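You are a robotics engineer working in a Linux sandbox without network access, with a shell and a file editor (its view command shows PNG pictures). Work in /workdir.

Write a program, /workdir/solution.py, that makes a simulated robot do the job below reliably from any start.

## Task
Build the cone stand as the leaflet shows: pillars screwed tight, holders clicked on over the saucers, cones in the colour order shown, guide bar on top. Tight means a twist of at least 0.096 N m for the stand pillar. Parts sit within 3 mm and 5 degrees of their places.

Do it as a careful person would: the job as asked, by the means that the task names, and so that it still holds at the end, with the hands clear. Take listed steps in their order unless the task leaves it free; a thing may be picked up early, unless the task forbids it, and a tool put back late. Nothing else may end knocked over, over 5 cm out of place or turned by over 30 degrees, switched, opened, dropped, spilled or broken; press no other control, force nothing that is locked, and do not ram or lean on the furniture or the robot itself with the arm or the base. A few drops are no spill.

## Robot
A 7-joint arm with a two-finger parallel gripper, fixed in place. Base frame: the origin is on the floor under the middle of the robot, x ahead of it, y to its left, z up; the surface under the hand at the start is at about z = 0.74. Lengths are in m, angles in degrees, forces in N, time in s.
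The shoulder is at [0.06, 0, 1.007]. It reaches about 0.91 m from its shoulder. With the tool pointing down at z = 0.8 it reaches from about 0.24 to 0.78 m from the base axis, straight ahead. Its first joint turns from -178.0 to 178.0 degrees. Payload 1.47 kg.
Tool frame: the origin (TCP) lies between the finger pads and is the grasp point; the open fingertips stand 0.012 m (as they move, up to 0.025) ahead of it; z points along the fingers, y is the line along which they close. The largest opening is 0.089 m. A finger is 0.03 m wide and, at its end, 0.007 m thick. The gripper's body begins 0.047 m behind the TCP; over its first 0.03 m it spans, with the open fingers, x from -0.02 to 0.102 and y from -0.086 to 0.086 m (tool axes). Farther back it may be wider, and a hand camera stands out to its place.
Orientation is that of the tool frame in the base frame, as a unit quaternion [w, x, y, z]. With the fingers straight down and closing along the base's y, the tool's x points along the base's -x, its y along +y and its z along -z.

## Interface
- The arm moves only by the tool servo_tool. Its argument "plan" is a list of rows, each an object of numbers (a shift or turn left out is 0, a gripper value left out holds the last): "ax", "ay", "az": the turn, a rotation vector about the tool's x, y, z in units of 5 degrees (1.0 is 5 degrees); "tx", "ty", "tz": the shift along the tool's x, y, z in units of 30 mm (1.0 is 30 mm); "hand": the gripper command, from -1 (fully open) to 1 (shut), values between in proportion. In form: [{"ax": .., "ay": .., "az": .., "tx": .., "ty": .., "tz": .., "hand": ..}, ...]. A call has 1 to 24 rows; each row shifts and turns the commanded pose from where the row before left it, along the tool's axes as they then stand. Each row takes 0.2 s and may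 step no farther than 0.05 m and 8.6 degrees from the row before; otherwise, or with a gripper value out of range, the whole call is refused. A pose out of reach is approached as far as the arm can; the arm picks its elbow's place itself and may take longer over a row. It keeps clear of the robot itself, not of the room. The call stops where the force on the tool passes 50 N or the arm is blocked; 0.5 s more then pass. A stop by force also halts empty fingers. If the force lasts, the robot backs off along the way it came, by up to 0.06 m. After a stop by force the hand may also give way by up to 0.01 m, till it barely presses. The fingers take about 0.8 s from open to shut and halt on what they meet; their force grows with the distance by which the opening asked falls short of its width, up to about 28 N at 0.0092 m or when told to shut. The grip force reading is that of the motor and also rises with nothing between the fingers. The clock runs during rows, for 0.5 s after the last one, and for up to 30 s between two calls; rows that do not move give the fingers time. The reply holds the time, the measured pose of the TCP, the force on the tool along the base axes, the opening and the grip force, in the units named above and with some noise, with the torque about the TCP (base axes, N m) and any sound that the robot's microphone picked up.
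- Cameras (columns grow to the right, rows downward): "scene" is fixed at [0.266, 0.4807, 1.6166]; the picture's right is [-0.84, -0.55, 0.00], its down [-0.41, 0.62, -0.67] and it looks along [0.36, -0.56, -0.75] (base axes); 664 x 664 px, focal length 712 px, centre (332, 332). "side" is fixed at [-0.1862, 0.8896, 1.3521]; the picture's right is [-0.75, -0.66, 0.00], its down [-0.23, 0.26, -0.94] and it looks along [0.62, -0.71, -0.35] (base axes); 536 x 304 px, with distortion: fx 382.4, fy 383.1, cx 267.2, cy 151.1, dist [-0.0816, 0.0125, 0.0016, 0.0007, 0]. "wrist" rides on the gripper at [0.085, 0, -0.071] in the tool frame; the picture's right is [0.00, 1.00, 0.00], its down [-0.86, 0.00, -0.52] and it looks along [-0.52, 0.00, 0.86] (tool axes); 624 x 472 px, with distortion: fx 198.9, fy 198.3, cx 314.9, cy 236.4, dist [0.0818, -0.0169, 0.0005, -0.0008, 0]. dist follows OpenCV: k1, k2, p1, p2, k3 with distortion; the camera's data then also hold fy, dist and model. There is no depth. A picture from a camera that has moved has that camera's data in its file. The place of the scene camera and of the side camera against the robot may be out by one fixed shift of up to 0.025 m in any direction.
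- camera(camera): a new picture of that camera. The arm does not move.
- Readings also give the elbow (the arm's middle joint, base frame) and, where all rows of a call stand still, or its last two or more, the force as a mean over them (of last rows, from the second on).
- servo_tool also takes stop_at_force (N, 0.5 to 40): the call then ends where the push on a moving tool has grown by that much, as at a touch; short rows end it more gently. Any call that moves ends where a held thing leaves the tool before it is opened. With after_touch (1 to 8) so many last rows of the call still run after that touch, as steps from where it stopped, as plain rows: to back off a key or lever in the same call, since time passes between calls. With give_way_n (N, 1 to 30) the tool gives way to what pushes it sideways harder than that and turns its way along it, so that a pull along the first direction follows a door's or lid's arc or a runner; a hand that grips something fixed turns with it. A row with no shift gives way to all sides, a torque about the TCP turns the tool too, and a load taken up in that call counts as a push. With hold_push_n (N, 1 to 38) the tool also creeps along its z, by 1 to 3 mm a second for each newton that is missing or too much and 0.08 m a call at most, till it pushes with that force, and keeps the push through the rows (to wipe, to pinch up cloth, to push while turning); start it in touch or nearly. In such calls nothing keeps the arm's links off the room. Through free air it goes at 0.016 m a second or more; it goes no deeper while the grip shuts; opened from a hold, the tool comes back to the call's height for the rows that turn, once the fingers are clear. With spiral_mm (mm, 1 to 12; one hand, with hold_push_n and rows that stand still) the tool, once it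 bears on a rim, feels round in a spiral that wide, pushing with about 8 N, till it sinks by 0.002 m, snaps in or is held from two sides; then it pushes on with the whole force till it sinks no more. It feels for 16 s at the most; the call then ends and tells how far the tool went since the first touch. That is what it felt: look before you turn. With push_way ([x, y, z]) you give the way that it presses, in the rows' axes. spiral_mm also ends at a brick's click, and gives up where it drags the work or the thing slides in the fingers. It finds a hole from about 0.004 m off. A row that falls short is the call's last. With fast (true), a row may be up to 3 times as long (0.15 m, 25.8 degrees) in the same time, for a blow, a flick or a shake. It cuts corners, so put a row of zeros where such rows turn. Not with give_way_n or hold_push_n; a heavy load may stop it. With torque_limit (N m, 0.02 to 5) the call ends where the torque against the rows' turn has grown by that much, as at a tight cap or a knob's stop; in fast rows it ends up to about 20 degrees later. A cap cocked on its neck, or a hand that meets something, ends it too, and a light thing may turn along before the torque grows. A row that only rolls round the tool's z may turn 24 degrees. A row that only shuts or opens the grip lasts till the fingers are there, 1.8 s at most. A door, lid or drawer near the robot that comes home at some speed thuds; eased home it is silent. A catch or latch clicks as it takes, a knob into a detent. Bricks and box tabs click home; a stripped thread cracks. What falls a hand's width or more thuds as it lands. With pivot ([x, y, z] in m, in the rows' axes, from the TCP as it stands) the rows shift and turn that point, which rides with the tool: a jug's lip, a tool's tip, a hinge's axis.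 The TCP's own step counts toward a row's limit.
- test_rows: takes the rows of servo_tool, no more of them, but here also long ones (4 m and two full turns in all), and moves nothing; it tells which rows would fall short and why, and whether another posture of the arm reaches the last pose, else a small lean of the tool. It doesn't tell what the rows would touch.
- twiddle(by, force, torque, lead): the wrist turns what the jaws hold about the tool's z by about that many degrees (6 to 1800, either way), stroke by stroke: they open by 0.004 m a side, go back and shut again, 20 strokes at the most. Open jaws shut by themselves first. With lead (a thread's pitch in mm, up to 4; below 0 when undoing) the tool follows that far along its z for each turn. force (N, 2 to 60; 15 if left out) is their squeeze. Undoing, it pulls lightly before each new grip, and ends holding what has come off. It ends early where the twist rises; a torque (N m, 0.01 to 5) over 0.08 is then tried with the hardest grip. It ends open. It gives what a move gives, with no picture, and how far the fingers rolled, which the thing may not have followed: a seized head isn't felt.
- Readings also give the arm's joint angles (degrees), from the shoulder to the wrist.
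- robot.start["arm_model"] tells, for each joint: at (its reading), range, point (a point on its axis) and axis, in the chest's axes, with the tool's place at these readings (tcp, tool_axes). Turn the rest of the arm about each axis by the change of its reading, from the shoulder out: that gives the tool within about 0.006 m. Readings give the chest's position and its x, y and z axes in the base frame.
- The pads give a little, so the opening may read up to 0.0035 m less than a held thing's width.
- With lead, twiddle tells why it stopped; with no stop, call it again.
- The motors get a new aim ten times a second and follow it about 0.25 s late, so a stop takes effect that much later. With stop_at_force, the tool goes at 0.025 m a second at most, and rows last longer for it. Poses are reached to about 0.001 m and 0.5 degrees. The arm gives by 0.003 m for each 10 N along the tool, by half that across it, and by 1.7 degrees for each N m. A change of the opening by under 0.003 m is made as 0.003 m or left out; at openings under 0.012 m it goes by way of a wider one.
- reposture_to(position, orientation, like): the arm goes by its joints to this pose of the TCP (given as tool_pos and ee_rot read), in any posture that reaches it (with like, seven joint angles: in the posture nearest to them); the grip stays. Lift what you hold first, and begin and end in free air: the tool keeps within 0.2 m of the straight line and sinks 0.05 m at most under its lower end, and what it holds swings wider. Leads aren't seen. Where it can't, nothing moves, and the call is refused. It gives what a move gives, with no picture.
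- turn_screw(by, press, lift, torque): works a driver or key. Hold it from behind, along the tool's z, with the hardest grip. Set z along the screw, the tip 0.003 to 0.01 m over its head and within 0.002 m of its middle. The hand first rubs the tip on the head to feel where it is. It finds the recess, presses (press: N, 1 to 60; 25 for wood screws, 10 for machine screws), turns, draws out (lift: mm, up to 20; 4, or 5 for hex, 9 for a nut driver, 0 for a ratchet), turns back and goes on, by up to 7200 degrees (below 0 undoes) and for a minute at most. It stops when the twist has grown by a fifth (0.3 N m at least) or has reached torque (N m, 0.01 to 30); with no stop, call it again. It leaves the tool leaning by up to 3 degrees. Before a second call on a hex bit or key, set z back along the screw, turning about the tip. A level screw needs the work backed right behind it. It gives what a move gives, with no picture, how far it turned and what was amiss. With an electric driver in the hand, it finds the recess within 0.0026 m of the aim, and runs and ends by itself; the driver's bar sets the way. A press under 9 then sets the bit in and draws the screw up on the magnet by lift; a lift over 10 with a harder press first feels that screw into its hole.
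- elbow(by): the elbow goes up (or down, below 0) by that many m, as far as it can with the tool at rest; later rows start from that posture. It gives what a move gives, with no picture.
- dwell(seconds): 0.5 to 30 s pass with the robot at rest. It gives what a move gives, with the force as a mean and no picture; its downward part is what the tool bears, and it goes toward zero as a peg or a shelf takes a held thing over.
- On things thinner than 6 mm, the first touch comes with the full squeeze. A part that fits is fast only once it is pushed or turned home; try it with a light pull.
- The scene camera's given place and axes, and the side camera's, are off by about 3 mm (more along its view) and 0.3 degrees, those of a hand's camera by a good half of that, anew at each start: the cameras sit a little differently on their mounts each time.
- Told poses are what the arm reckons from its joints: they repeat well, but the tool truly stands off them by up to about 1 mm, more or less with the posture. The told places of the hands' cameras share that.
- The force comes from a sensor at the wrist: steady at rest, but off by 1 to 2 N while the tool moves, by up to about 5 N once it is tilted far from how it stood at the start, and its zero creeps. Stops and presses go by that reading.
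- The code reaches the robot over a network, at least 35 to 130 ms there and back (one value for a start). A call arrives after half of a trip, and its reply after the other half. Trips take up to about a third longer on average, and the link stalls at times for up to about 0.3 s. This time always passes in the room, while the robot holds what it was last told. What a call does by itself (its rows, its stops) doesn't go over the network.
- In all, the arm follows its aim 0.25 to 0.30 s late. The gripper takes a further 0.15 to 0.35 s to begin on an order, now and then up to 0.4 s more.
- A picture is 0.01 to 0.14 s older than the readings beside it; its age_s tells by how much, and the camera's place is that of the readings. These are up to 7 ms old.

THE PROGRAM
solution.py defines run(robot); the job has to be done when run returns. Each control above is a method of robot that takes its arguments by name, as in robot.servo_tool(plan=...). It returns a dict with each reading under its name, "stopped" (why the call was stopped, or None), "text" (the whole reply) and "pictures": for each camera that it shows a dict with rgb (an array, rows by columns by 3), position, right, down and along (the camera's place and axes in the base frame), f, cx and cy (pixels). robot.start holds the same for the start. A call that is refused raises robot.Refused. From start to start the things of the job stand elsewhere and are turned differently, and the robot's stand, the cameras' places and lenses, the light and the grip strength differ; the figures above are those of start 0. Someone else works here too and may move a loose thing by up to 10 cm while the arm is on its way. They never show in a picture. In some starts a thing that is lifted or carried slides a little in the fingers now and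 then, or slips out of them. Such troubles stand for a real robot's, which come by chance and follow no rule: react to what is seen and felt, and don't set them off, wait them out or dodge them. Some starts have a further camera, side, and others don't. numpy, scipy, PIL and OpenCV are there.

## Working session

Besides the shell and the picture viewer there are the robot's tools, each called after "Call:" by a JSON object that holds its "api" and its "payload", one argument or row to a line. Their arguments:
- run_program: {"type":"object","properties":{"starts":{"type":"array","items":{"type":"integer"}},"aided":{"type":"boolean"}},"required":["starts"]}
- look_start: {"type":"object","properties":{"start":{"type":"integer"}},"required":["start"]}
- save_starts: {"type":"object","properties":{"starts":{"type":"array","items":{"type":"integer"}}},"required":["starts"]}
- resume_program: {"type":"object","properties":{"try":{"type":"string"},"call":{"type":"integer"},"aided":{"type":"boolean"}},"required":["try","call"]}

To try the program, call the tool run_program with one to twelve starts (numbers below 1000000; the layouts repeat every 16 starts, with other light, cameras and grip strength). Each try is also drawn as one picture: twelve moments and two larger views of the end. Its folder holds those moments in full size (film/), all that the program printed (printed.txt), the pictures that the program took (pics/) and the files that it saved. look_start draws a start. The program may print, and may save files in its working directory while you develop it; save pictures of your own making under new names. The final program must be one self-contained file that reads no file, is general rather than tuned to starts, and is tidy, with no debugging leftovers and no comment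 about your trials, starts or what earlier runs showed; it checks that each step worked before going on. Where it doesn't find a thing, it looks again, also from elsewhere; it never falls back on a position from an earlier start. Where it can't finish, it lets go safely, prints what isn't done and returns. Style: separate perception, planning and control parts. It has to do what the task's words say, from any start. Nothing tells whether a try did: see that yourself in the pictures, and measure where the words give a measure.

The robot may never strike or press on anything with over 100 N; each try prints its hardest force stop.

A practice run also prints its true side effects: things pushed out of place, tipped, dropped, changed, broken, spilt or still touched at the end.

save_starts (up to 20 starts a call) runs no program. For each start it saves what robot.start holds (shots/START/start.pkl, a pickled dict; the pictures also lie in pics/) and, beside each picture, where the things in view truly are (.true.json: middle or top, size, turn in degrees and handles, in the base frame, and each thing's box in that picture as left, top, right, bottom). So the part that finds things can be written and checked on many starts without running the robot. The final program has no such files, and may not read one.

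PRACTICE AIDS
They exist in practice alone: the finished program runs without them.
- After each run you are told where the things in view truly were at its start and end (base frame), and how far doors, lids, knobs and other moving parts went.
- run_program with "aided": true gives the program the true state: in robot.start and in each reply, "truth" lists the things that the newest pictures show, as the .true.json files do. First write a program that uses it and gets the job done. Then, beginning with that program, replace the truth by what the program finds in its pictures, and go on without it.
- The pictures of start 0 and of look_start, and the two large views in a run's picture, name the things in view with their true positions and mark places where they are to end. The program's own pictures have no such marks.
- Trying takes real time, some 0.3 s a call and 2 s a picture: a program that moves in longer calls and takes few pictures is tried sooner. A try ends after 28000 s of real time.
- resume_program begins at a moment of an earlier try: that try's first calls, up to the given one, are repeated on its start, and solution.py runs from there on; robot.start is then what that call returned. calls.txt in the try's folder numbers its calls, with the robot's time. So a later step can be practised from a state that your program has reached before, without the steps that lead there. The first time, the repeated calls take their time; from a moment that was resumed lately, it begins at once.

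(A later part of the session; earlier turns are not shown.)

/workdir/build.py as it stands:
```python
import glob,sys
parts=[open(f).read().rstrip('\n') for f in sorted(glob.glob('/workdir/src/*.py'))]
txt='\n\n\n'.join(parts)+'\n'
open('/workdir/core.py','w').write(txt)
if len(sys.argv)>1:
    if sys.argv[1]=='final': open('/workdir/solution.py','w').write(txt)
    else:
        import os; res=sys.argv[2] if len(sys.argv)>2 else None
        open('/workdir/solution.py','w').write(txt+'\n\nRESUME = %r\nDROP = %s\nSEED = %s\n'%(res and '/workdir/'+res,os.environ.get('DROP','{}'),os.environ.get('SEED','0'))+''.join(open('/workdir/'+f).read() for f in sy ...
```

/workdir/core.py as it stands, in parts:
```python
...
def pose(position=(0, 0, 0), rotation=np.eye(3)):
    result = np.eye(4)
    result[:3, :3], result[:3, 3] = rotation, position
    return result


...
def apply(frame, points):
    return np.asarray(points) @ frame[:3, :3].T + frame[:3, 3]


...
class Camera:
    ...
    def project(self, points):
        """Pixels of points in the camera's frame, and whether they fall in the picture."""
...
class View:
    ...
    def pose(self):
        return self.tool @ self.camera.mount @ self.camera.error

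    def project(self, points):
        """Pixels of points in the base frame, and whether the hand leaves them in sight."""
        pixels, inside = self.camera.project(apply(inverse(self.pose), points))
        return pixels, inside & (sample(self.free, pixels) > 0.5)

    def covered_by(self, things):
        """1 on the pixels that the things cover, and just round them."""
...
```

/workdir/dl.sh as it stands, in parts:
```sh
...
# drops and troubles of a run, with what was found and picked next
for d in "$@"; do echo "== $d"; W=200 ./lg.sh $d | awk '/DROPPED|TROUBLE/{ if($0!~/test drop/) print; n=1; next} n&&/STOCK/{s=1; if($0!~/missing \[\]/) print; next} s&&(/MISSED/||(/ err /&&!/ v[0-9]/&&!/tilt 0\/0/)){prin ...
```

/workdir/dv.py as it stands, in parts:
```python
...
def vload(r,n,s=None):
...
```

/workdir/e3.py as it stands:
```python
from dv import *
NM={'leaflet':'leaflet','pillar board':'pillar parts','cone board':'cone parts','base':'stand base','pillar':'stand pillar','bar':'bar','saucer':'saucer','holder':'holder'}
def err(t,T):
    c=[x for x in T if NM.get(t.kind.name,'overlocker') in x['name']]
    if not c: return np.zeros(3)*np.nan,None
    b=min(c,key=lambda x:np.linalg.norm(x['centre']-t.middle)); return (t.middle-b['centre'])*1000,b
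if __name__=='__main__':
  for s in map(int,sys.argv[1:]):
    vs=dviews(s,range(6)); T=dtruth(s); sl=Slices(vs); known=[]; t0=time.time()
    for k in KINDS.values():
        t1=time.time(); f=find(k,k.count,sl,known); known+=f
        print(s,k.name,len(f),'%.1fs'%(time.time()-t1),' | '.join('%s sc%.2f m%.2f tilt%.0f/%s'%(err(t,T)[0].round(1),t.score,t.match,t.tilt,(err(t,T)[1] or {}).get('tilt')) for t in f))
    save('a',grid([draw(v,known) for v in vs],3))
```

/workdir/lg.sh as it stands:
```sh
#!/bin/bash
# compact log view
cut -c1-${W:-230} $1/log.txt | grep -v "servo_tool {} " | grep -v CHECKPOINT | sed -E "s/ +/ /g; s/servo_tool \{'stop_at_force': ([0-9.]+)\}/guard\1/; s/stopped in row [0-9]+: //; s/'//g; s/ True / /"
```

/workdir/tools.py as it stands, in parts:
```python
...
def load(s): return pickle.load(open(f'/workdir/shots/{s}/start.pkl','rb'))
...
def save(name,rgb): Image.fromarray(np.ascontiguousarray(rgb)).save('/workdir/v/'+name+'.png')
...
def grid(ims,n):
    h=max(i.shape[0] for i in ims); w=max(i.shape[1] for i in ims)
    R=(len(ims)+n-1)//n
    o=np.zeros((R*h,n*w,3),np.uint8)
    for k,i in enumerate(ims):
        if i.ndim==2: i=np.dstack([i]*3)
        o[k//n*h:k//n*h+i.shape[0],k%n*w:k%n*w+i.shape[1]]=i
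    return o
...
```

Call:
{"api": "run_program", "payload": {
  "starts": [64,67,70,73,76,77],
  "aided": true
}}

```text
start 64: the program ran to its end; ended at 630 s after 209 calls; force stops 0; side effects: none; picture: runs/040_start64/film.png
truly, at the start (base frame, m): cone stand base middle [0.646, -0.101, 0.774], turned -96.0 degrees; cone saucer middle [0.468, 0.174, 0.754], turned -169.0 degrees; overlocker cone middle [0.711, 0.288, 0.799], turned -75.0 degrees; cone saucer middle [0.619, 0.17, 0.755], turned -109.0 degrees; overlocker cone middle [0.546, 0.261, 0.799], turned 91.0 degrees; cone saucer middle [0.712, 0.15, 0.755], turned 90.0 degrees; overlocker cone middle [0.617, 0.25, 0.799], turned 90.0 degrees; thread guide bar middle [0.617, -0.455, 0.761], turned 0.0 degrees; stand pillar middle [0.637, -0.385, 0.839], turned 90.0 degrees; stand pillar middle [0.717, -0.385, 0.839], turned 90.0 degrees; cone holder middle [0.554, -0.373, 0.764], turned -87.0 degrees; cone holder middle [0.489, -0.345, 0.764], turned -175.0 degrees; cone holder middle [0.538, -0.239, 0.755], turned 45.0 degrees; cone parts board middle [0.617, 0.2, 0.744], turned -90.0 degrees; cone stand leaflet middle [0.862, -0.089, 0.873], turned -90.0 degrees
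truly, at the end (base frame, m): cone stand base middle [0.646, -0.101, 0.774], turned -96.0 degrees; cone saucer middle [0.468, 0.174, 0.754], turned -169.0 degrees; overlocker cone middle [0.711, 0.288, 0.799], turned -75.0 degrees; cone saucer middle [0.619, 0.17, 0.755], turned -109.0 degrees; overlocker cone middle [0.546, 0.261, 0.799], turned 91.0 degrees; cone saucer middle [0.712, 0.15, 0.755], turned 90.0 degrees; overlocker cone middle [0.617, 0.25, 0.799], turned 90.0 degrees; thread guide bar middle [0.617, -0.455, 0.761], turned 0.0 degrees; stand pillar middle [0.623, -0.143, 0.764], turned -16.0 degrees; stand pillar middle [0.665, 0.026, 0.846], turned 104.0 degrees; cone holder middle [0.554, -0.373, 0.764], turned -87.0 degrees; cone holder middle [0.489, -0.345, 0.764], turned -175.0 degrees; cone holder middle [0.538, -0.239, 0.755], turned 45.0 degrees; pillar parts board middle [0.617, -0.38, 0.749], turned -90.0 degrees
47 T no part for the next step is found within reach
65 T no part for the next step is found within reach
84 T no part for the next step is found within reach
103 T no part for the next step is found within reach
161 T the pillar is not where it was
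192 T no part for the next step is found within reach
209 T the pillar is not where it was
RuntimeError: stuck
end 209 {'pillar': 1}

start 67: the program ran to its end; ended at 960 s after 460 calls; force stops 0; side effects: stand pillar0 is still touched; picture: runs/040_start67/film.png
truly, at the start (base frame, m): cone stand base middle [0.679, 0.024, 0.774], turned -94.0 degrees; cone saucer middle [0.519, 0.264, 0.755], turned -175.0 degrees; overlocker cone middle [0.83, 0.318, 0.763], turned 65.0 degrees; cone saucer middle [0.603, 0.25, 0.755], turned 87.0 degrees; overlocker cone middle [0.497, 0.404, 0.799], turned 131.0 degrees; cone saucer middle [0.697, 0.245, 0.755], turned 87.0 degrees; overlocker cone middle [0.647, 0.324, 0.799], turned -15.0 degrees; thread guide bar middle [0.617, -0.355, 0.761], turned 0.0 degrees; stand pillar middle [0.637, -0.285, 0.839], turned 90.0 degrees; stand pillar middle [0.717, -0.285, 0.839], turned 90.0 degrees; cone holder middle [0.7, -0.194, 0.764], turned -30.0 degrees; cone holder middle [0.54, -0.1, 0.755], turned -159.0 degrees; cone holder middle [0.63, -0.182, 0.764], turned 35.0 degrees; pillar parts board middle [0.617, -0.28, 0.749], turned -90.0 degrees
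truly, at the end (base frame, m): cone stand base middle [0.678, 0.024, 0.774], turned -94.0 degrees; cone saucer middle [0.518, 0.265, 0.755], turned -176.0 degrees; overlocker cone middle [0.83, 0.318, 0.763], turned 65.0 degrees; cone saucer middle [0.606, 0.259, 0.755], turned 89.0 degrees; overlocker cone middle [0.497, 0.404, 0.799], turned 131.0 degrees; cone saucer middle [0.699, 0.25, 0.755], turned 85.0 degrees; overlocker cone middle [0.647, 0.324, 0.799], turned -15.0 degrees; thread guide bar middle [0.617, -0.355, 0.761], turned 0.0 degrees; stand pillar middle [0.474, 0.055, 1.138], turned -114.0 degrees; stand pillar middle [0.767, 0.147, 0.816], turned 78.0 degrees; cone holder middle [0.698, -0.196, 0.764], turned -93.0 degrees; cone holder middle [0.54, -0.1, 0.755], turned -159.0 degrees; cone holder middle [0.631, -0.184, 0.764], turned -27.0 degrees
59 T stopped in row 13: the held thing left the tool; t
85 T the part is held back
114 T the pillar could not be fastened
137 T the fingers did not get the pillar
203 T the pillar could not be fastened
255 T the base is not where it was
347 T the pillar did not go on
350 T there is no room to put the pillar down as it is h
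357 T the base is not where it was
449 T the pillar did not go on
455 T there is no room to put the pillar down as it is h
456 T there is no room to put the pillar down as it is h
457 T there is no room to put the pillar down as it is h
458 T there is no room to put the pillar down as it is h
459 T there is no room to put the pillar down as it is h
460 T there is no room to put the pillar down as it is h
RuntimeError: stuck
end 460 {'pillar': 2}

start 70: the program ran to its end; ended at 857 s after 325 calls; force stops 0; side effects: none; picture: runs/040_start70/film.png
truly, at the start (base frame, m): cone stand base middle [0.568, 0.001, 0.774], turned 161.0 degrees; cone saucer middle [0.521, 0.269, 0.755], turned 107.0 degrees; overlocker cone middle [0.76, 0.417, 0.799], turned 159.0 degrees; cone saucer middle [0.617, 0.3, 0.755], turned 90.0 degrees; overlocker cone middle [0.389, 0.374, 0.763], turned -91.0 degrees; cone saucer middle [0.712, 0.3, 0.755], turned 90.0 degrees; overlocker cone middle [0.587, 0.433, 0.799], turned 72.0 degrees; thread guide bar middle [0.624, -0.298, 0.761], turned 1.0 degrees; stand pillar middle [0.643, -0.228, 0.839], turned 91.0 degrees; stand pillar middle [0.723, -0.227, 0.839], turned 91.0 degrees; cone holder middle [0.563, -0.237, 0.764], turned -124.0 degrees; cone holder middle [0.588, -0.168, 0.764], turned 3.0 degrees; cone holder middle [0.688, -0.174, 0.764], turned 90.0 degrees; pillar parts board middle [0.623, -0.223, 0.749], turned -89.0 degrees
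truly, at the end (base frame, m): cone stand base middle [0.568, 0.001, 0.774], turned 161.0 degrees; cone saucer middle [0.521, 0.269, 0.755], turned 107.0 degrees; overlocker cone middle [0.76, 0.417, 0.799], turned 159.0 degrees; cone saucer middle [0.617, 0.3, 0.755], turned 90.0 degrees; overlocker cone middle [0.389, 0.374, 0.763], turned -91.0 degrees; cone saucer middle [0.712, 0.3, 0.755], turned 90.0 degrees; overlocker cone middle [0.587, 0.433, 0.799], turned 72.0 degrees; thread guide bar middle [0.624, -0.298, 0.761], turned 1.0 degrees; stand pillar middle [0.688, -0.046, 0.846], turned 93.0 degrees; stand pillar middle [0.476, 0.025, 0.764], turned -63.0 degrees; cone holder middle [0.566, -0.239, 0.764], turned -61.0 degrees; cone holder middle [0.588, -0.171, 0.764], turned -60.0 degrees; cone holder middle [0.686, -0.174, 0.764], turned 140.0 degrees; pillar parts board middle [0.623, -0.223, 0.749], turned -89.0 degrees
79 T the pillar is not where it was
96 T the pillar is not where it was
142 T the pillar is not where it was
166 T the fingers did not get the pillar
173 T out of reach
197 T the pillar is not where it was
218 T the pillar is not where it was
234 T the pillar is not where it was
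258 T the fingers did not get the pillar
283 T the fingers did not get the pillar
301 T the pillar is not where it was
325 T the fingers did not get the pillar
RuntimeError: stuck
end 325 {'pillar': 2}

start 73: the program ran to its end; ended at 1678 s after 774 calls; force stops 0; side effects: none; picture: runs/040_start73/film.png
truly, at the start (base frame, m): cone stand base middle [0.681, -0.036, 0.774], turned -85.0 degrees; cone saucer middle [0.484, 0.176, 0.755], turned 108.0 degrees; overlocker cone middle [0.722, 0.335, 0.799], turned 69.0 degrees; cone saucer middle [0.609, 0.224, 0.755], turned 178.0 degrees; overlocker cone middle [0.389, 0.289, 0.763], turned -88.0 degrees; cone saucer middle [0.712, 0.2, 0.755], turned 90.0 degrees; overlocker cone middle [0.571, 0.345, 0.799], turned 26.0 degrees; thread guide bar middle [0.617, -0.405, 0.761], turned 0.0 degrees; stand pillar middle [0.637, -0.335, 0.839], turned 90.0 degrees; stand pillar middle [0.717, -0.335, 0.839], turned 90.0 degrees; cone holder middle [0.558, -0.281, 0.764], turned 36.0 degrees; cone holder middle [0.502, -0.176, 0.755], turned 49.0 degrees; cone holder middle [0.711, -0.243, 0.764], turned -4.0 degrees; pillar parts board middle [0.617, -0.33, 0.749], turned -90.0 degrees; cone parts board middle [0.617, 0.25, 0.744], turned -90.0 degrees; cone stand leaflet middle [0.862, -0.039, 0.873], turned -90.0 degrees
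truly, at the end (base frame, m): cone stand base middle [0.681, -0.036, 0.774], turned -85.0 degrees; cone saucer middle [0.68, 0.04, 0.762], turned 136.0 degrees; overlocker cone middle [0.681, 0.04, 0.81], turned 98.0 degrees; cone saucer middle [0.692, -0.11, 0.762], turned 101.0 degrees; overlocker cone middle [0.687, -0.036, 0.81], turned 144.0 degrees; cone saucer middle [0.686, -0.035, 0.762], turned 30.0 degrees; overlocker cone middle [0.692, -0.11, 0.81], turned -124.0 degrees; thread guide bar middle [0.686, -0.035, 0.925], turned -85.0 degrees; stand pillar middle [0.675, 0.092, 0.846], turned 155.0 degrees; stand pillar middle [0.696, -0.163, 0.846], turned 85.0 degrees; cone holder middle [0.686, -0.036, 0.785], turned -117.0 degrees; cone holder middle [0.68, 0.039, 0.785], turned -54.0 degrees; cone holder middle [0.692, -0.111, 0.785], turned 54.0 degrees; cone stand leaflet middle [0.862, -0.039, 0.873], turned -90.0 degrees
109 T the pillar did not go on
147 T the part is held back
362 T stopped in row 10: the held thing left the tool; t
417 T stopped in row 7: the held thing left the tool; th
701 T stopped in row 14: the held thing left the tool; t
The cone stand is built.
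end 774 {'pillar': 2, 'cone': 2}

start 76: the program ran to its end; ended at 1367 s after 624 calls; force stops 0; side effects: none; picture: runs/040_start76/film.png
truly, at the start (base frame, m): cone stand base middle [0.581, 0.082, 0.774], turned 168.0 degrees; cone saucer middle [0.489, 0.297, 0.755], turned -44.0 degrees; overlocker cone middle [0.728, 0.382, 0.799], turned -142.0 degrees; cone saucer middle [0.629, 0.292, 0.755], turned 121.0 degrees; overlocker cone middle [0.522, 0.4, 0.799], turned 90.0 degrees; cone saucer middle [0.712, 0.3, 0.755], turned 90.0 degrees; overlocker cone middle [0.617, 0.378, 0.799], turned -1.0 degrees; thread guide bar middle [0.617, -0.305, 0.761], turned 0.0 degrees; stand pillar middle [0.637, -0.235, 0.839], turned 90.0 degrees; stand pillar middle [0.717, -0.235, 0.839], turned 90.0 degrees; cone holder middle [0.628, -0.15, 0.764], turned -88.0 degrees; cone holder middle [0.704, -0.178, 0.764], turned 143.0 degrees; cone holder middle [0.543, -0.253, 0.764], turned -72.0 degrees; pillar parts board middle [0.617, -0.23, 0.749], turned -90.0 degrees
truly, at the end (base frame, m): cone stand base middle [0.582, 0.082, 0.774], turned 168.0 degrees; cone saucer middle [0.508, 0.093, 0.762], turned -141.0 degrees; overlocker cone middle [0.655, 0.062, 0.81], turned -138.0 degrees; cone saucer middle [0.581, 0.078, 0.762], turned 157.0 degrees; overlocker cone middle [0.581, 0.078, 0.81], turned 67.0 degrees; cone saucer middle [0.655, 0.063, 0.762], turned 84.0 degrees; overlocker cone middle [0.509, 0.093, 0.81], turned -77.0 degrees; thread guide bar middle [0.581, 0.077, 0.925], turned -12.0 degrees; stand pillar middle [0.706, 0.051, 0.846], turned 100.0 degrees; stand pillar middle [0.456, 0.103, 0.846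], turned 115.0 degrees; cone holder middle [0.508, 0.092, 0.785], turned -157.0 degrees; cone holder middle [0.581, 0.077, 0.785], turned -73.0 degrees; cone holder middle [0.654, 0.062, 0.785], turned 54.0 degrees; cone stand leaflet middle [0.862, 0.06, 0.873], turned -90.0 degrees; cone parts board middle [0.617, 0.35, 0.744], turned -90.0 degrees
110 T the pillar did not go on
572 T no part for the next step is found within reach
591 T no part for the next step is found within reach
The cone stand is built.
end 624 {'saucer': 1, 'holder': 2, 'bar': 2}

start 77: the program ran to its end; ended at 1443 s after 671 calls; force stops 0; side effects: none; picture: runs/040_start77/film.png
truly, at the start (base frame, m): cone stand base middle [0.572, -0.081, 0.774], turned -18.0 degrees; cone saucer middle [0.482, 0.112, 0.755], turned 66.0 degrees; overlocker cone middle [0.825, 0.255, 0.763], turned 66.0 degrees; cone saucer middle [0.603, 0.108, 0.755], turned 179.0 degrees; overlocker cone middle [0.488, 0.277, 0.799], turned 104.0 degrees; cone saucer middle [0.683, 0.134, 0.755], turned -85.0 degrees; overlocker cone middle [0.597, 0.252, 0.799], turned -125.0 degrees; thread guide bar middle [0.617, -0.455, 0.761], turned 0.0 degrees; stand pillar middle [0.637, -0.385, 0.839], turned 90.0 degrees; stand pillar middle [0.717, -0.385, 0.839], turned 90.0 degrees; cone holder middle [0.666, -0.333, 0.764], turned -118.0 degrees; cone holder middle [0.513, -0.17, 0.755], turned 136.0 degrees; cone holder middle [0.712, -0.224, 0.755], turned 40.0 degrees; pillar parts board middle [0.617, -0.38, 0.749], turned -90.0 degrees
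truly, at the end (base frame, m): cone stand base middle [0.569, -0.079, 0.774], turned -17.0 degrees; cone saucer middle [0.57, -0.073, 0.762], turned 49.0 degrees; overlocker cone middle [0.499, -0.052, 0.81], turned -108.0 degrees; cone saucer middle [0.499, -0.052, 0.762], turned -164.0 degrees; overlocker cone middle [0.57, -0.073, 0.81], turned 69.0 degrees; cone saucer middle [0.642, -0.095, 0.762], turned -70.0 degrees; overlocker cone middle [0.642, -0.097, 0.81], turned -112.0 degrees; thread guide bar middle [0.57, -0.074, 0.925], turned -17.0 degrees; stand pillar middle [0.448, -0.037, 0.846], turned 153.0 degrees; stand pillar middle [0.693, -0.111, 0.846], turned 79.0 degrees; cone holder middle [0.57, -0.074, 0.785], turned -30.0 degrees; cone holder middle [0.498, -0.052, 0.785], turned 113.0 degrees; cone holder middle [0.642, -0.096, 0.785], turned 178.0 degrees; cone stand leaflet middle [0.862, -0.089, 0.873], turned -90.0 degrees; cone parts board middle [0.608, 0.191, 0.744], turned -88.0 degrees
634 T the bar is not where it was
The cone stand is built.
end 671 {'pillar': 1, 'saucer': 1, 'holder': 1, 'cone': 1, 'bar': 2}
```

```bash
cd /workdir; for s in 64 70; do echo == $s; W=125 ./lg.sh runs/040_start$s | awk '($1>=28)' | grep -v "guard\|reposture\|held s\|track base\|STOCK.*missing \[\]\|ends \|^ File\|^ [a-z~^]" | sed -E 's/^ ([0-9]+) [0-9.]+/\1/' | cut -c1-95| head -44; done; cat > e48.py <<'E'
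from e38 import *
ims=[]
for s,ns in ((64,(14,17)),(70,(29,))):
  for n in ns:
    v,sc,d=vload(40,n,s); ims.append(cv2.resize(v.rgb[40:330,130:500],None,fx=1.6,fy=1.6))
save('a',grid(ims,3))
E
python e48.py
```

```text
== 64
31 DROPPED pillar [0.6502, -0.1645, 0.9936]
32 TROUBLE a move was stopped: test drop
47 pillar m0.33 err [-0. 0.3 0. ] tilt 0/0 [ 0.717 -0.385 0.839]
47 pillar m0.21 err [ 4.4 11.3 0. ] tilt 0/0 [ 0.721 -0.374 0.839]
47 MISSED stand pillar [0.623, -0.143, 0.764] 90
47 TROUBLE no part for the next step is found within reach
60 pillar m0.34 err [-0.3 0.8 0. ] tilt 0/0 [ 0.717 -0.384 0.839]
60 pillar m0.17 err [15.2 11.6 0. ] tilt 0/0 [ 0.732 -0.373 0.839]
60 MISSED stand pillar [0.623, -0.143, 0.764] 90
65 v25 refine False pillar m0.17 err [15.2 11.6 0. ] tilt 0/0
65 TROUBLE no part for the next step is found within reach
78 pillar m0.32 err [-0.2 0.4 0. ] tilt 0/0 [ 0.717 -0.385 0.839]
78 pillar m0.18 err [14.7 8.8 -0. ] tilt 0/0 [ 0.732 -0.376 0.839]
78 MISSED stand pillar [0.623, -0.143, 0.764] 90
81 v32 refine pillar m0.08 err [ 9.4 8.7 -0. ] tilt 0/0
83 lowered, left -0.2 mm, xy off [ 0.5 -0.1]
83 DRAG [ 0.729 -0.393 0.954] [0.006 0.055 0. ]
84 TROUBLE no part for the next step is found within reach
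97 pillar m0.33 err [-0.4 0.4 0. ] tilt 0/0 [ 0.717 -0.385 0.839]
97 pillar m0.23 err [20. -3.4 0. ] tilt 0/0 [ 0.737 -0.388 0.839]
97 MISSED stand pillar [0.623, -0.143, 0.764] 90
100 v39 refine pillar m0.17 err [24.6 -3.3 0. ] tilt 0/0
102 lowered, left -0.8 mm, xy off [ 0.1 -0.3]
102 DRAG [ 0.727 -0.429 0.953] [0.022 0.067 0. ]
103 TROUBLE no part for the next step is found within reach
116 pillar m0.37 err [-0.2 0.5 0. ] tilt 0/0 [ 0.717 -0.384 0.839]
116 pillar m0.18 err [57.3 55.6 4.3] tilt 0/0 [ 0.774 -0.329 0.843]
116 MISSED stand pillar [0.623, -0.143, 0.764] 90
116 PICK pillar [ 0.717 -0.384 0.839] mount cost 1.6 lean 20 w 0.017
119 v46 refine pillar m0.41 err [-0.4 0.3 0. ] tilt 0/0
121 v47 refine pillar m0.41 err [-0.4 0.3 0. ] tilt 0/0
122 lowered, left -0.2 mm, xy off [-0.7 -0.5]
128 lowered, left -0.5 mm, xy off [0.4 1.1]
139 lowered, left 12.1 mm, xy off [ 0.7 -0.2]
144 lowered, left 12.0 mm, xy off [ 0.4 -0.2]
147 lowered, left 8.1 mm, xy off [-1.4 -0.3]
154 lowered, left -0.9 mm, xy off [0.3 0.4]
155 twiddle {by: 1800, force: 15, torque: 0.13, lead: 1.25} [0.6646, 0.026, 0.9008] F [-0.2, 0.
156 twiddle {by: 1800, force: 15, torque: 0.13, lead: 1.25} [0.6649, 0.026, 0.8992] F [-0.2, 0.
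158 PICK pillar [ 0.774 -0.329 0.843] mount cost 2.5 lean 30 w 0.017
161 v53 refine False pillar m0.18 err [ 151.3 -186.4 79.3] tilt 0/90
161 TROUBLE the pillar is not where it was
174 STOCK v54-59 missing [pillar] base 0.55
174 MISSED stand pillar [0.623, -0.143, 0.764] 90
== 70
28 lowered, left 0.2 mm, xy off [-0.4 -0.2]
34 lowered, left -0.6 mm, xy off [0.1 0.1]
39 lowered, left 12.4 mm, xy off [0.4 0.3]
42 lowered, left 8.7 mm, xy off [ 0.6 -0.1]
44 twiddle {by: 1800, force: 15, torque: 0.13, lead: 1.25} [0.6872, -0.0456, 0.9034] F [0.2, -0
45 twiddle {by: 1800, force: 15, torque: 0.13, lead: 1.25} [0.6869, -0.0466, 0.9022] F [0.1, -0
47 PICK pillar [ 0.723 -0.227 0.839] mount cost 0.5 lean 7 w 0.017
50 v16 refine pillar m0.36 err [-0.6 -0. 0.1] tilt 0/0
52 v17 refine pillar m0.38 err [-0.4 0.1 0.1] tilt 0/0
56 lowered, left 0.1 mm, xy off [ 0.2 -0. ]
61 DROPPED pillar [0.4467, 0.0381, 0.9452]
62 TROUBLE a move was stopped: test drop
76 pillar m0.16 err [-93. -9.9 175.5] tilt 0/90 [0.459 0.036 0.94 ]
76 MISSED stand pillar [0.552, 0.046, 0.764] 90
76 PICK pillar [0.459 0.036 0.94 ] mount cost 0.0 lean 0 w 0.017
79 v25 refine False pillar m0.16 err [-93. -9.9 175.5] tilt 0/90
79 TROUBLE the pillar is not where it was
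92 pillar m0.25 err [ 7.7 332.2 141.2] tilt 133/90 [0.56 0.378 0.905]
92 MISSED stand pillar [0.552, 0.046, 0.764] 90
92 PICK pillar [0.56 0.378 0.905] rest cost 5.2 lean 14 w 0.018
96 v32 refine False pillar m0.25 err [ 7.7 332.2 141.2] tilt 133/90
96 TROUBLE the pillar is not where it was
110 pillar m0.39 err [-0.7 -0.8 0.6] tilt 90/90 [0.551 0.045 0.765]
110 PICK pillar [0.551 0.045 0.765] mount cost 2.5 lean 40 w 0.018
114 v39 refine pillar m0.39 err [-0.3 -0.5 0.6] tilt 90/90
116 v40 refine pillar m0.25 err [-0.4 -0.6 0.7] tilt 90/90
120 lowered, left 0.5 mm, xy off [-0.3 0.1]
124 DROPPED pillar [0.4626, 0.0358, 0.8814]
125 TROUBLE a move was stopped: test drop
139 pillar m0.23 err [-96. -54.3 -1.8] tilt 101/90 [ 0.38 -0.029 0.762]
139 MISSED stand pillar [0.476, 0.025, 0.764] 90
139 PICK pillar [ 0.38 -0.029 0.762] mount cost 1.6 lean 51 w 0.018
142 v48 refine False pillar m0.23 err [-96. -54.3 -1.8] tilt 101/90
142 TROUBLE the pillar is not where it was
156 pillar m0.17 err [-97.2 -54.4 -3.8] tilt 103/90 [ 0.379 -0.029 0.76 ]
156 MISSED stand pillar [0.476, 0.025, 0.764] 90
156 PICK pillar [ 0.379 -0.029 0.76 ] mount cost 1.8 lean 54 w 0.018
160 v55 refine pillar m0.12 err [-97.2 -54.9 -3.9] tilt 103/90
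162 v56 refine pillar m0.14 err [-97.3 -55.1 -3.8] tilt 103/90
164 lowered, left 0.1 mm, xy off [0. 0.5]
166 TROUBLE the fingers did not get the pillar
173 TROUBLE a move was stopped: out of reach
188 pillar m0.25 err [-96.5 -55.3 -3.9] tilt 100/90 [ 0.379 -0.03 0.76 ]
188 MISSED stand pillar [0.476, 0.025, 0.764] 90
```

View /workdir/v/a.png

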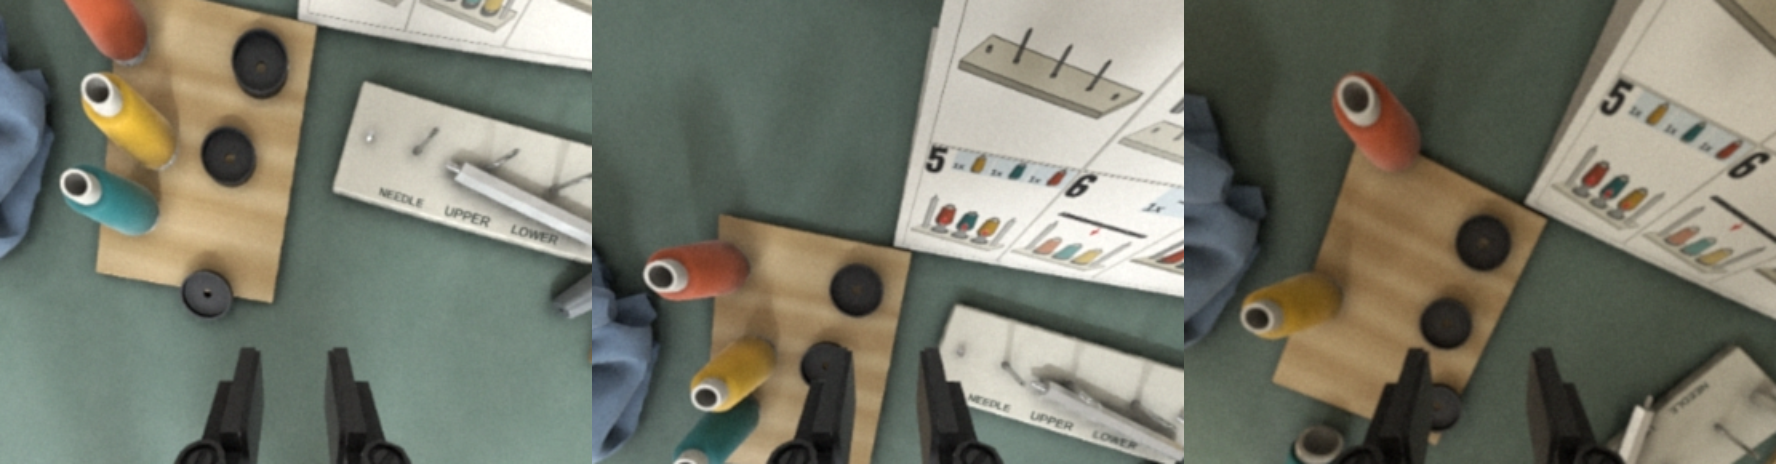

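```bash
cd /workdir && W=165 ./lg.sh runs/040_start67 | awk '($1>=56)' | grep -v "guard\|reposture\|STOCK.*missing \[\]\|^ File\|^ [a-z~^]\|track base" | sed -E 's/^ ([0-9]+) [0-9.]+/\1/; s/\{by.*lead: -?1.25\}//; s/ F \[.*J7 -?[0-9]+//; s/ <- .*//' | awk '/lowered/{printf "%s ", $4; next} {print}' | cut -c1-125 | head -92
```

```text
56 v21 held s0.35 pillar m0.47 err [0.6 0.1 0. ] tilt 0/0
57 DROPPED pillar [0.6921, 0.1514, 0.9447]
58 TROUBLE a move was stopped: test drop
59 TROUBLE a move was stopped: the held thing left the tool; the commanded pose is now the measured one
75 pillar m0.39 err [ 0.9 -0.3 -5. ] tilt 0/0 [0.693 0.152 0.846]
75 pillar m0.45 err [-0.9 0.2 -0.4] tilt 86/87 [0.542 0.147 0.754]
75 PICK pillar [0.693 0.152 0.846] mount cost 0.0 lean 0 w 0.017
79 v28 refine pillar m0.34 err [-1.3 -1.8 -5. ] tilt 0/0
81 v29 refine pillar m0.36 err [-2.1 -2. -4.9] tilt 0/0
-1.3 -0.7 85 TROUBLE the part is held back
100 pillar m0.53 err [-1. -0.4 0.5] tilt 86/87 [0.542 0.147 0.755]
100 MISSED stand pillar [0.765, 0.154, 0.816] 54
-1.3 110 twiddle  [0.6924, 0.1517, 0.905] fingers rolled: 0.
111 twiddle  [0.6924, 0.1517, 0.905] fingers rolled: 0
112 twiddle  [0.6924, 0.1517, 0.905] fingers rolled: 0
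113 twiddle  [0.6924, 0.1517, 0.905] fingers rolled: 0.
114 twiddle  [0.6924, 0.1517, 0.905] fingers rolled: 0
114 TROUBLE the pillar could not be fastened
127 pillar m0.53 err [-0.6 -0.7 -0.4] tilt 86/87 [0.542 0.146 0.754]
127 pillar m0.18 err [-5.8 34.4 21.3] tilt 0/54 [0.759 0.188 0.837]
127 MISSED stand pillar [0.765, 0.154, 0.816] 54
127 PICK pillar [0.759 0.188 0.837] mount cost 0.5 lean 7 w 0.017
131 v43 refine pillar m0.19 err [-4.4 30.9 21.1] tilt 0/54
133 v44 refine pillar m0.18 err [-4.3 30.9 20.9] tilt 0/54
0.9 137 TROUBLE the fingers did not get the pillar
151 pillar m0.46 err [-1. 0. 0.1] tilt 86/87 [0.542 0.147 0.754]
151 pillar m0.21 err [-18.3 -17.2 4.2] tilt 41/54 [0.747 0.137 0.82 ]
151 MISSED stand pillar [0.765, 0.154, 0.816] 54
151 PICK pillar [0.542 0.147 0.754] mount cost 1.3 lean 36 w 0.018
155 v51 refine pillar m0.51 err [-0.3 -0.3 0.1] tilt 86/87
157 v52 refine pillar m0.22 err [-4.7 -0.3 0. ] tilt 88/87
157 ends False [np.float64(0.28), np.float64(0.07)]
0.5 163 v53 held s0.43 pillar m0.52 err [-0.1 0.5 -0.7] tilt 88/86
166 v54 held s0.37 pillar m0.48 err [ 1. -0.5 0.9] tilt 0/1
6.2 169 v55 held s0.31 pillar m0.31 err [ 1.1 -1. -13.6] tilt 0/2
13.0 10.8 12.0 11.8 9.6 -0.5 199 twiddle  [0.6914, 0.1535, 0.9026] fingers rolled:
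200 twiddle  [0.6914, 0.1535, 0.9026] fingers rolled:
201 twiddle  [0.6914, 0.1534, 0.9026] fingers rolled:
202 twiddle  [0.6914, 0.1535, 0.9026] fingers rolled:
203 twiddle  [0.6914, 0.1535, 0.9026] fingers rolled:
203 TROUBLE the pillar could not be fastened
217 STOCK v57-62 missing [pillar] base 0.53
217 pillar m0.54 err [ 0.6 -0.7 0.7] tilt 90/90 [0.625 0.21 0.758]
217 MISSED stand pillar [0.767, 0.148, 0.817] 53
235 STOCK v57-71 missing [pillar] base 0.53
235 pillar m0.47 err [ 0.2 -0.8 0.6] tilt 90/90 [0.624 0.21 0.758]
235 MISSED stand pillar [0.767, 0.148, 0.817] 53
235 PICK pillar [0.624 0.21 0.758] mount cost 3.1 lean 40 w 0.018
239 v72 refine pillar m0.42 err [ 0.4 -0.7 0.6] tilt 90/90
241 v73 refine pillar m0.25 err [-0.5 -4.2 0.6] tilt 90/90
241 ends False [np.float64(0.25), np.float64(0.17)]
0.2 247 v74 held s0.15 pillar m0.18 err [-0.1 0.4 0.8] tilt 90/90
250 v75 held s0.12 pillar m0.18 err [-0.2 1.1 0.1] tilt 0/0
0.8 255 v76 held s0.11 pillar m0.14 err [-0.9 0.7 -0.2] tilt 0/0
255 v76 track False base m0.23 err [-1. 2.3 -0.1] tilt 0/0 yaw 1.2
255 TROUBLE the base is not where it was
260 v77 held s0.12 pillar m0.14 err [0.2 0.1 0.7] tilt 75/75
262 v78 held s0.12 pillar m0.14 err [0.6 0.1 1.5] tilt 75/75
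264 v79 held s0.11 pillar m0.13 err [ 0.3 -0.4 1.4] tilt 75/75
264 pillar m0.43 err [-14. 133.1 -14.7] tilt 121/53 [0.753 0.281 0.802]
267 v80 held s0.13 pillar m0.20 err [-0.3 2.7 2.2] tilt 8/1
0.2 269 v81 held s0.16 pillar m0.25 err [-0.9 5.4 2.5] tilt 7/7
6.5 6.8 6.6 6.6 6.5 6.4 6.9 6.5 6.4 6.6 6.5 6.6 6.5 6.4 6.2 6.3 6.2 6.1 6.3 6.1 347 TROUBLE the pillar did not go on
350 TROUBLE there is no room to put the pillar down as it is held
354 v82 held s0.14 pillar m0.22 err [6.8 0.1 2.6] tilt 0/15
16.9 357 v83 held s0.12 pillar m0.17 err [ 5.7 -0.6 -21.4] tilt 0/15
357 v83 track False base m0.13 err [ 6.9 -0.3 -0.5] tilt 0/0 yaw 0.4
357 TROUBLE the base is not where it was
362 v84 held s0.12 pillar m0.14 err [ 17.7 -12.8 -6.6] tilt 89/74
364 v85 held s0.14 pillar m0.20 err [22. -0.4 -6.4] tilt 89/74
366 v86 held s0.13 pillar m0.15 err [17.8 11.8 -6.7] tilt 89/74
366 pillar m0.30 err [-13.3 138.8 -12. ] tilt 125/54 [0.754 0.286 0.804]
369 v87 held s0.14 pillar m0.19 err [ 3.2 5.1 -21.9] tilt 0/15
0.1 372 v88 held s0.15 pillar m0.21 err [ 3.9 5.3 -20.8] tilt 0/15
-0.5 0.2 0.4 -0.1 -0.2 0.4 -0.7 0.6 -0.2 -0.1 0.6 0.4 -1.0 -0.3 -0.1 -0.4 0.0 0.3 0.5 -1.0 449 TROUBLE the pillar did not go 
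455 v89 held s0.12 pillar m0.17 err [ 4.2 -7. -21.2] tilt 7/15
455 TROUBLE there is no room to put the pillar down as it is held
456 TROUBLE there is no room to put the pillar down as it is held
457 TROUBLE there is no room to put the pillar down as it is held
458 TROUBLE there is no room to put the pillar down as it is held
459 TROUBLE there is no room to put the pillar down as it is held
460 TROUBLE there is no room to put the pillar down as it is held
Traceback (most recent call last):
RuntimeError: stuck
460 END real 1110 s cpu 209
```

```bash
cd /workdir && cat > e51.py <<'E'
from e38 import *
def tensor(v,known,tau=0.035,sig=2.5):
    img=v.contrast; b=cv2.blur(img[...,2],(5,5))+8
    gx,gy=(cv2.Sobel(img,-1,*d,scale=1/8)/b[...,None] for d in ((1,0),(0,1)))
    xx,yy,xy=(np.sum(a,axis=-1) for a in (gx*gx,gy*gy,gx*gy))
    m=1-v.covered_by([t for t in known if t.kind.loose])
    for t in known:
        if not t.kind.loose:
            for s in t.kind.solids:
                P=apply(t.pose,s.edge_points); W=s.edge_ways@t.pose[:3,:3].T*.004
                a,ok=v.project(P-W); b2,ok2=v.project(P+W)
                cv2.polylines(m,np.int32(np.stack([a,b2],1)[ok&ok2].round()),False,0.0,4)
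    w=m*v.free*cv2.erode(v.likely['plain'],np.ones((3,3)))/(xx+yy+tau**2)
    return cv2.GaussianBlur(np.float32(np.dstack([(xx-yy)*w,2*xy*w])),(0,0),sig)
if __name__=='__main__':
    ims=[]
    for s,ns in ((64,(13,14)),(67,(58,61)),(70,(43,46))):
        for n in ns:
            v,sc,d=vload(40,n,s); known=[t for t in sc.things if t.kind.name!='pillar' or t.seat is not None]; T=tensor(v,known); m=np.linalg.norm(T,axis=-1)
            ims+=[v.rgb[:400,50:574],np.uint8(np.dstack([m]*3).clip(0,1)*255)[:400,50:574]]
    save('a',cv2.resize(grid(ims,4),None,fx=.8,fy=.8,interpolation=cv2.INTER_AREA))
E
python e51.py
```

```text
(no output)
```

View /workdir/v/a.png

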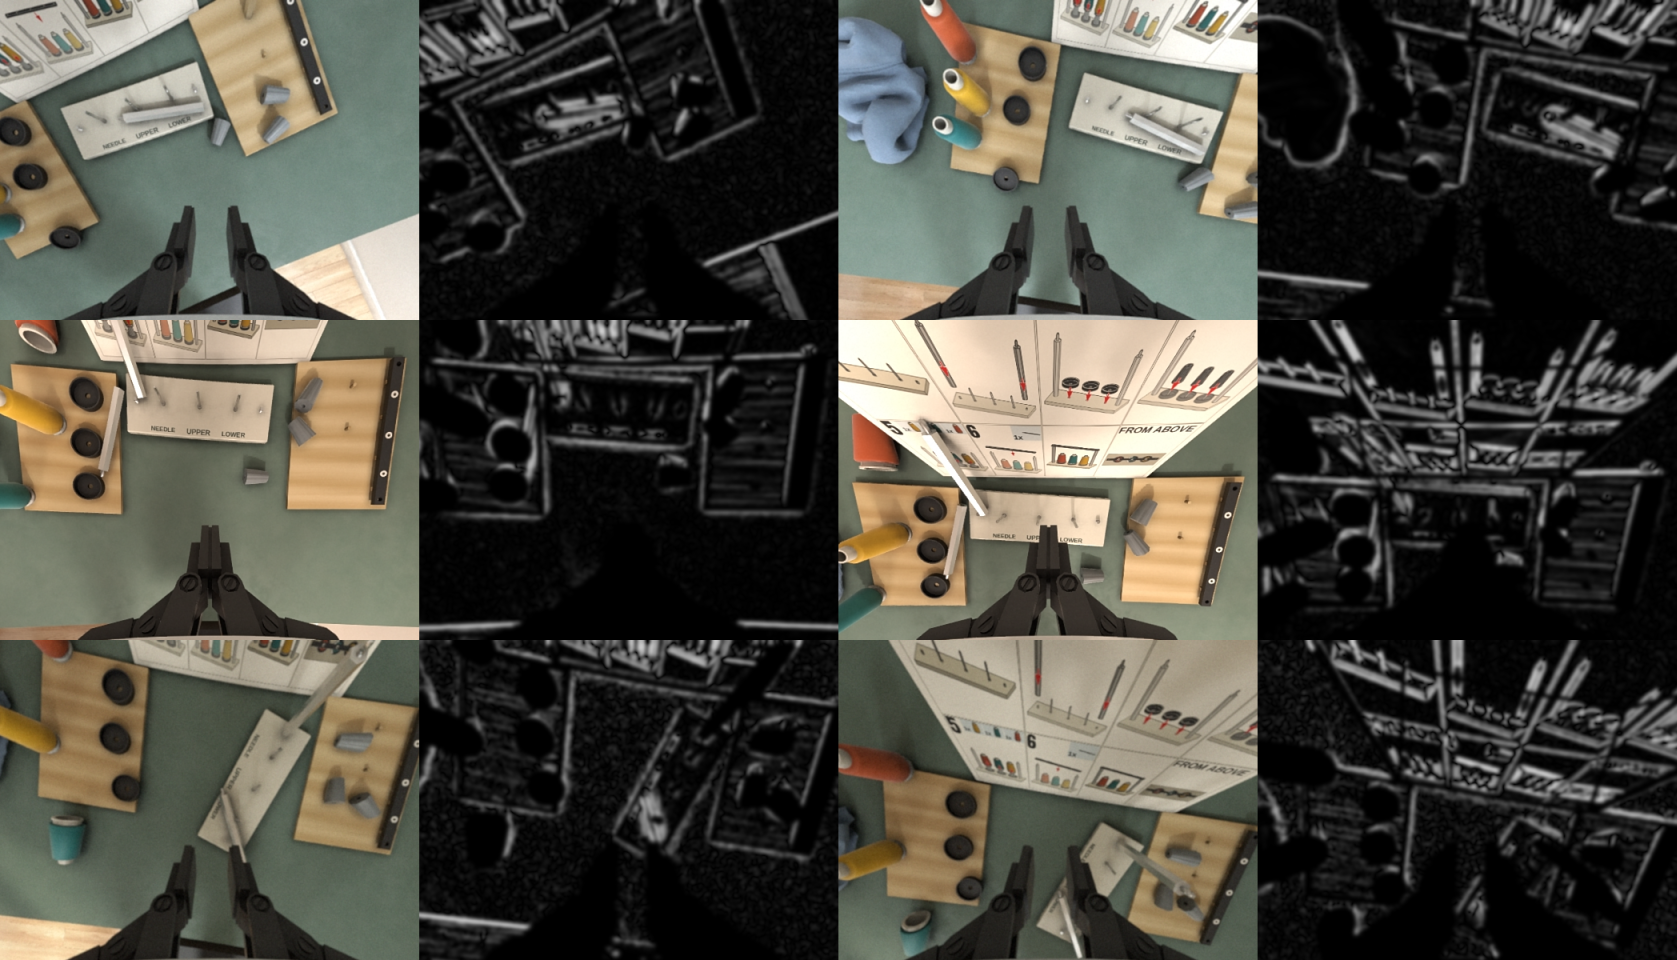

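```bash
cd /workdir && cat > e52.py <<'E'
from dv import *
cases=[];seen=[]
for d in sorted(glob.glob('runs/0*')):
    try: log=open(d+'/log.txt').read()
    except OSError: continue
    r,s=int(d[5:8]),int(d.split('start')[1])
    for a,b in re.findall(r'STOCK v(\d+)-(\d+)',log):
        a,b=int(a),int(b)
        if b-a!=5 or a==1: continue
        try: D=[pickle.load(open(f'{d}/v{n:03d}.pkl','rb')) for n in range(a,b+1)]
        except OSError: continue
        if 'things' not in D[0] or any(h for *_,h in D[-1]['things']): continue
        P={tuple(np.round(t['centre'],2)):t for x in D for t in x['truth'] if 'stand pillar' in t['name']}
        F=[t for t in P.values() if t['tilt']>3 or t['centre'][2]<.835]
        if F and sum(se is not None for k,_,_,se,_ in D[-1]['things'] if k=='pillar')<2:
            key=(s,)+tuple(np.round(np.array(F[-1]['centre'])/.02))
            if seen.count(key)<2: seen.append(key); cases.append((r,s,a,b)); print(r,s,a,[(t['centre'],t['tilt']) for t in F])
pickle.dump(cases,open('v/pcases.pkl','wb')); print(len(cases))
E
python e52.py | cut -c1-100
```

```text
27 14 16 [([0.35, -0.214, 0.761], 100)]
27 14 51 [([0.32, -0.268, 0.748], 90)]
27 14 68 [([0.316, -0.237, 0.748], 90), ([0.474, -0.05, 0.83], 0)]
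27 14 83 [([0.316, -0.237, 0.748], 90), ([0.334, 0.313, 0.83], 0)]
27 14 98 [([0.316, -0.237, 0.748], 90), ([0.338, 0.32, 0.83], 0)]
27 14 154 [([0.316, -0.237, 0.748], 90), ([0.395, 0.156, 0.751], 89)]
28 14 13 [([0.461, -0.085, 0.748], 90)]
28 14 26 [([0.461, -0.085, 0.748], 90)]
28 14 41 [([0.338, 0.307, 0.83], 0)]
28 4 19 [([0.76, -0.084, 0.748], 90)]
28 4 34 [([0.76, -0.084, 0.748], 90)]
32 4 8 [([0.76, -0.044, 0.748], 90)]
32 4 15 [([0.769, -0.11, 0.748], 90)]
32 4 22 [([0.769, -0.11, 0.748], 90)]
32 4 29 [([0.762, -0.109, 0.748], 90)]
33 4 8 [([0.752, -0.037, 0.748], 90)]
33 4 15 [([0.745, 0.011, 0.748], 90)]
33 4 22 [([0.744, 0.059, 0.748], 90)]
33 4 29 [([0.742, 0.105, 0.748], 90)]
33 4 36 [([0.743, 0.081, 0.748], 90)]
38 39 13 [([0.349, -0.035, 0.748], 90)]
38 39 26 [([0.349, -0.035, 0.748], 90)]
38 39 63 [([0.335, -0.327, 0.748], 90)]
38 41 13 [([0.543, 0.116, 0.755], 86)]
38 41 37 [([0.475, 0.008, 0.83], 0)]
38 41 45 [([0.475, 0.008, 0.83], 0)]
39 51 19 [([0.813, -0.353, 0.754], 94)]
39 51 25 [([0.813, -0.353, 0.754], 94)]
39 51 32 [([0.813, -0.338, 0.754], 94)]
39 51 39 [([0.826, -0.32, 0.753], 93)]
39 51 46 [([0.828, -0.3, 0.753], 93)]
39 51 53 [([0.837, -0.291, 0.748], 90)]
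40 64 13 [([0.623, -0.143, 0.764], 90)]
40 64 19 [([0.623, -0.143, 0.764], 90)]
40 67 13 [([0.543, 0.147, 0.754], 87)]
40 67 22 [([0.543, 0.147, 0.754], 87)]
40 67 30 [([0.543, 0.147, 0.754], 87), ([0.765, 0.154, 0.816], 54)]
40 67 37 [([0.543, 0.147, 0.754], 87), ([0.765, 0.154, 0.816], 54)]
40 67 57 [([0.624, 0.211, 0.757], 90), ([0.767, 0.148, 0.817], 53)]
40 70 19 [([0.552, 0.046, 0.764], 90)]
40 70 26 [([0.552, 0.046, 0.764], 90)]
40 70 42 [([0.476, 0.025, 0.764], 90)]
40 70 49 [([0.476, 0.025, 0.764], 90)]
40 73 16 [([0.479, -0.001, 0.83], 0)]
44
```

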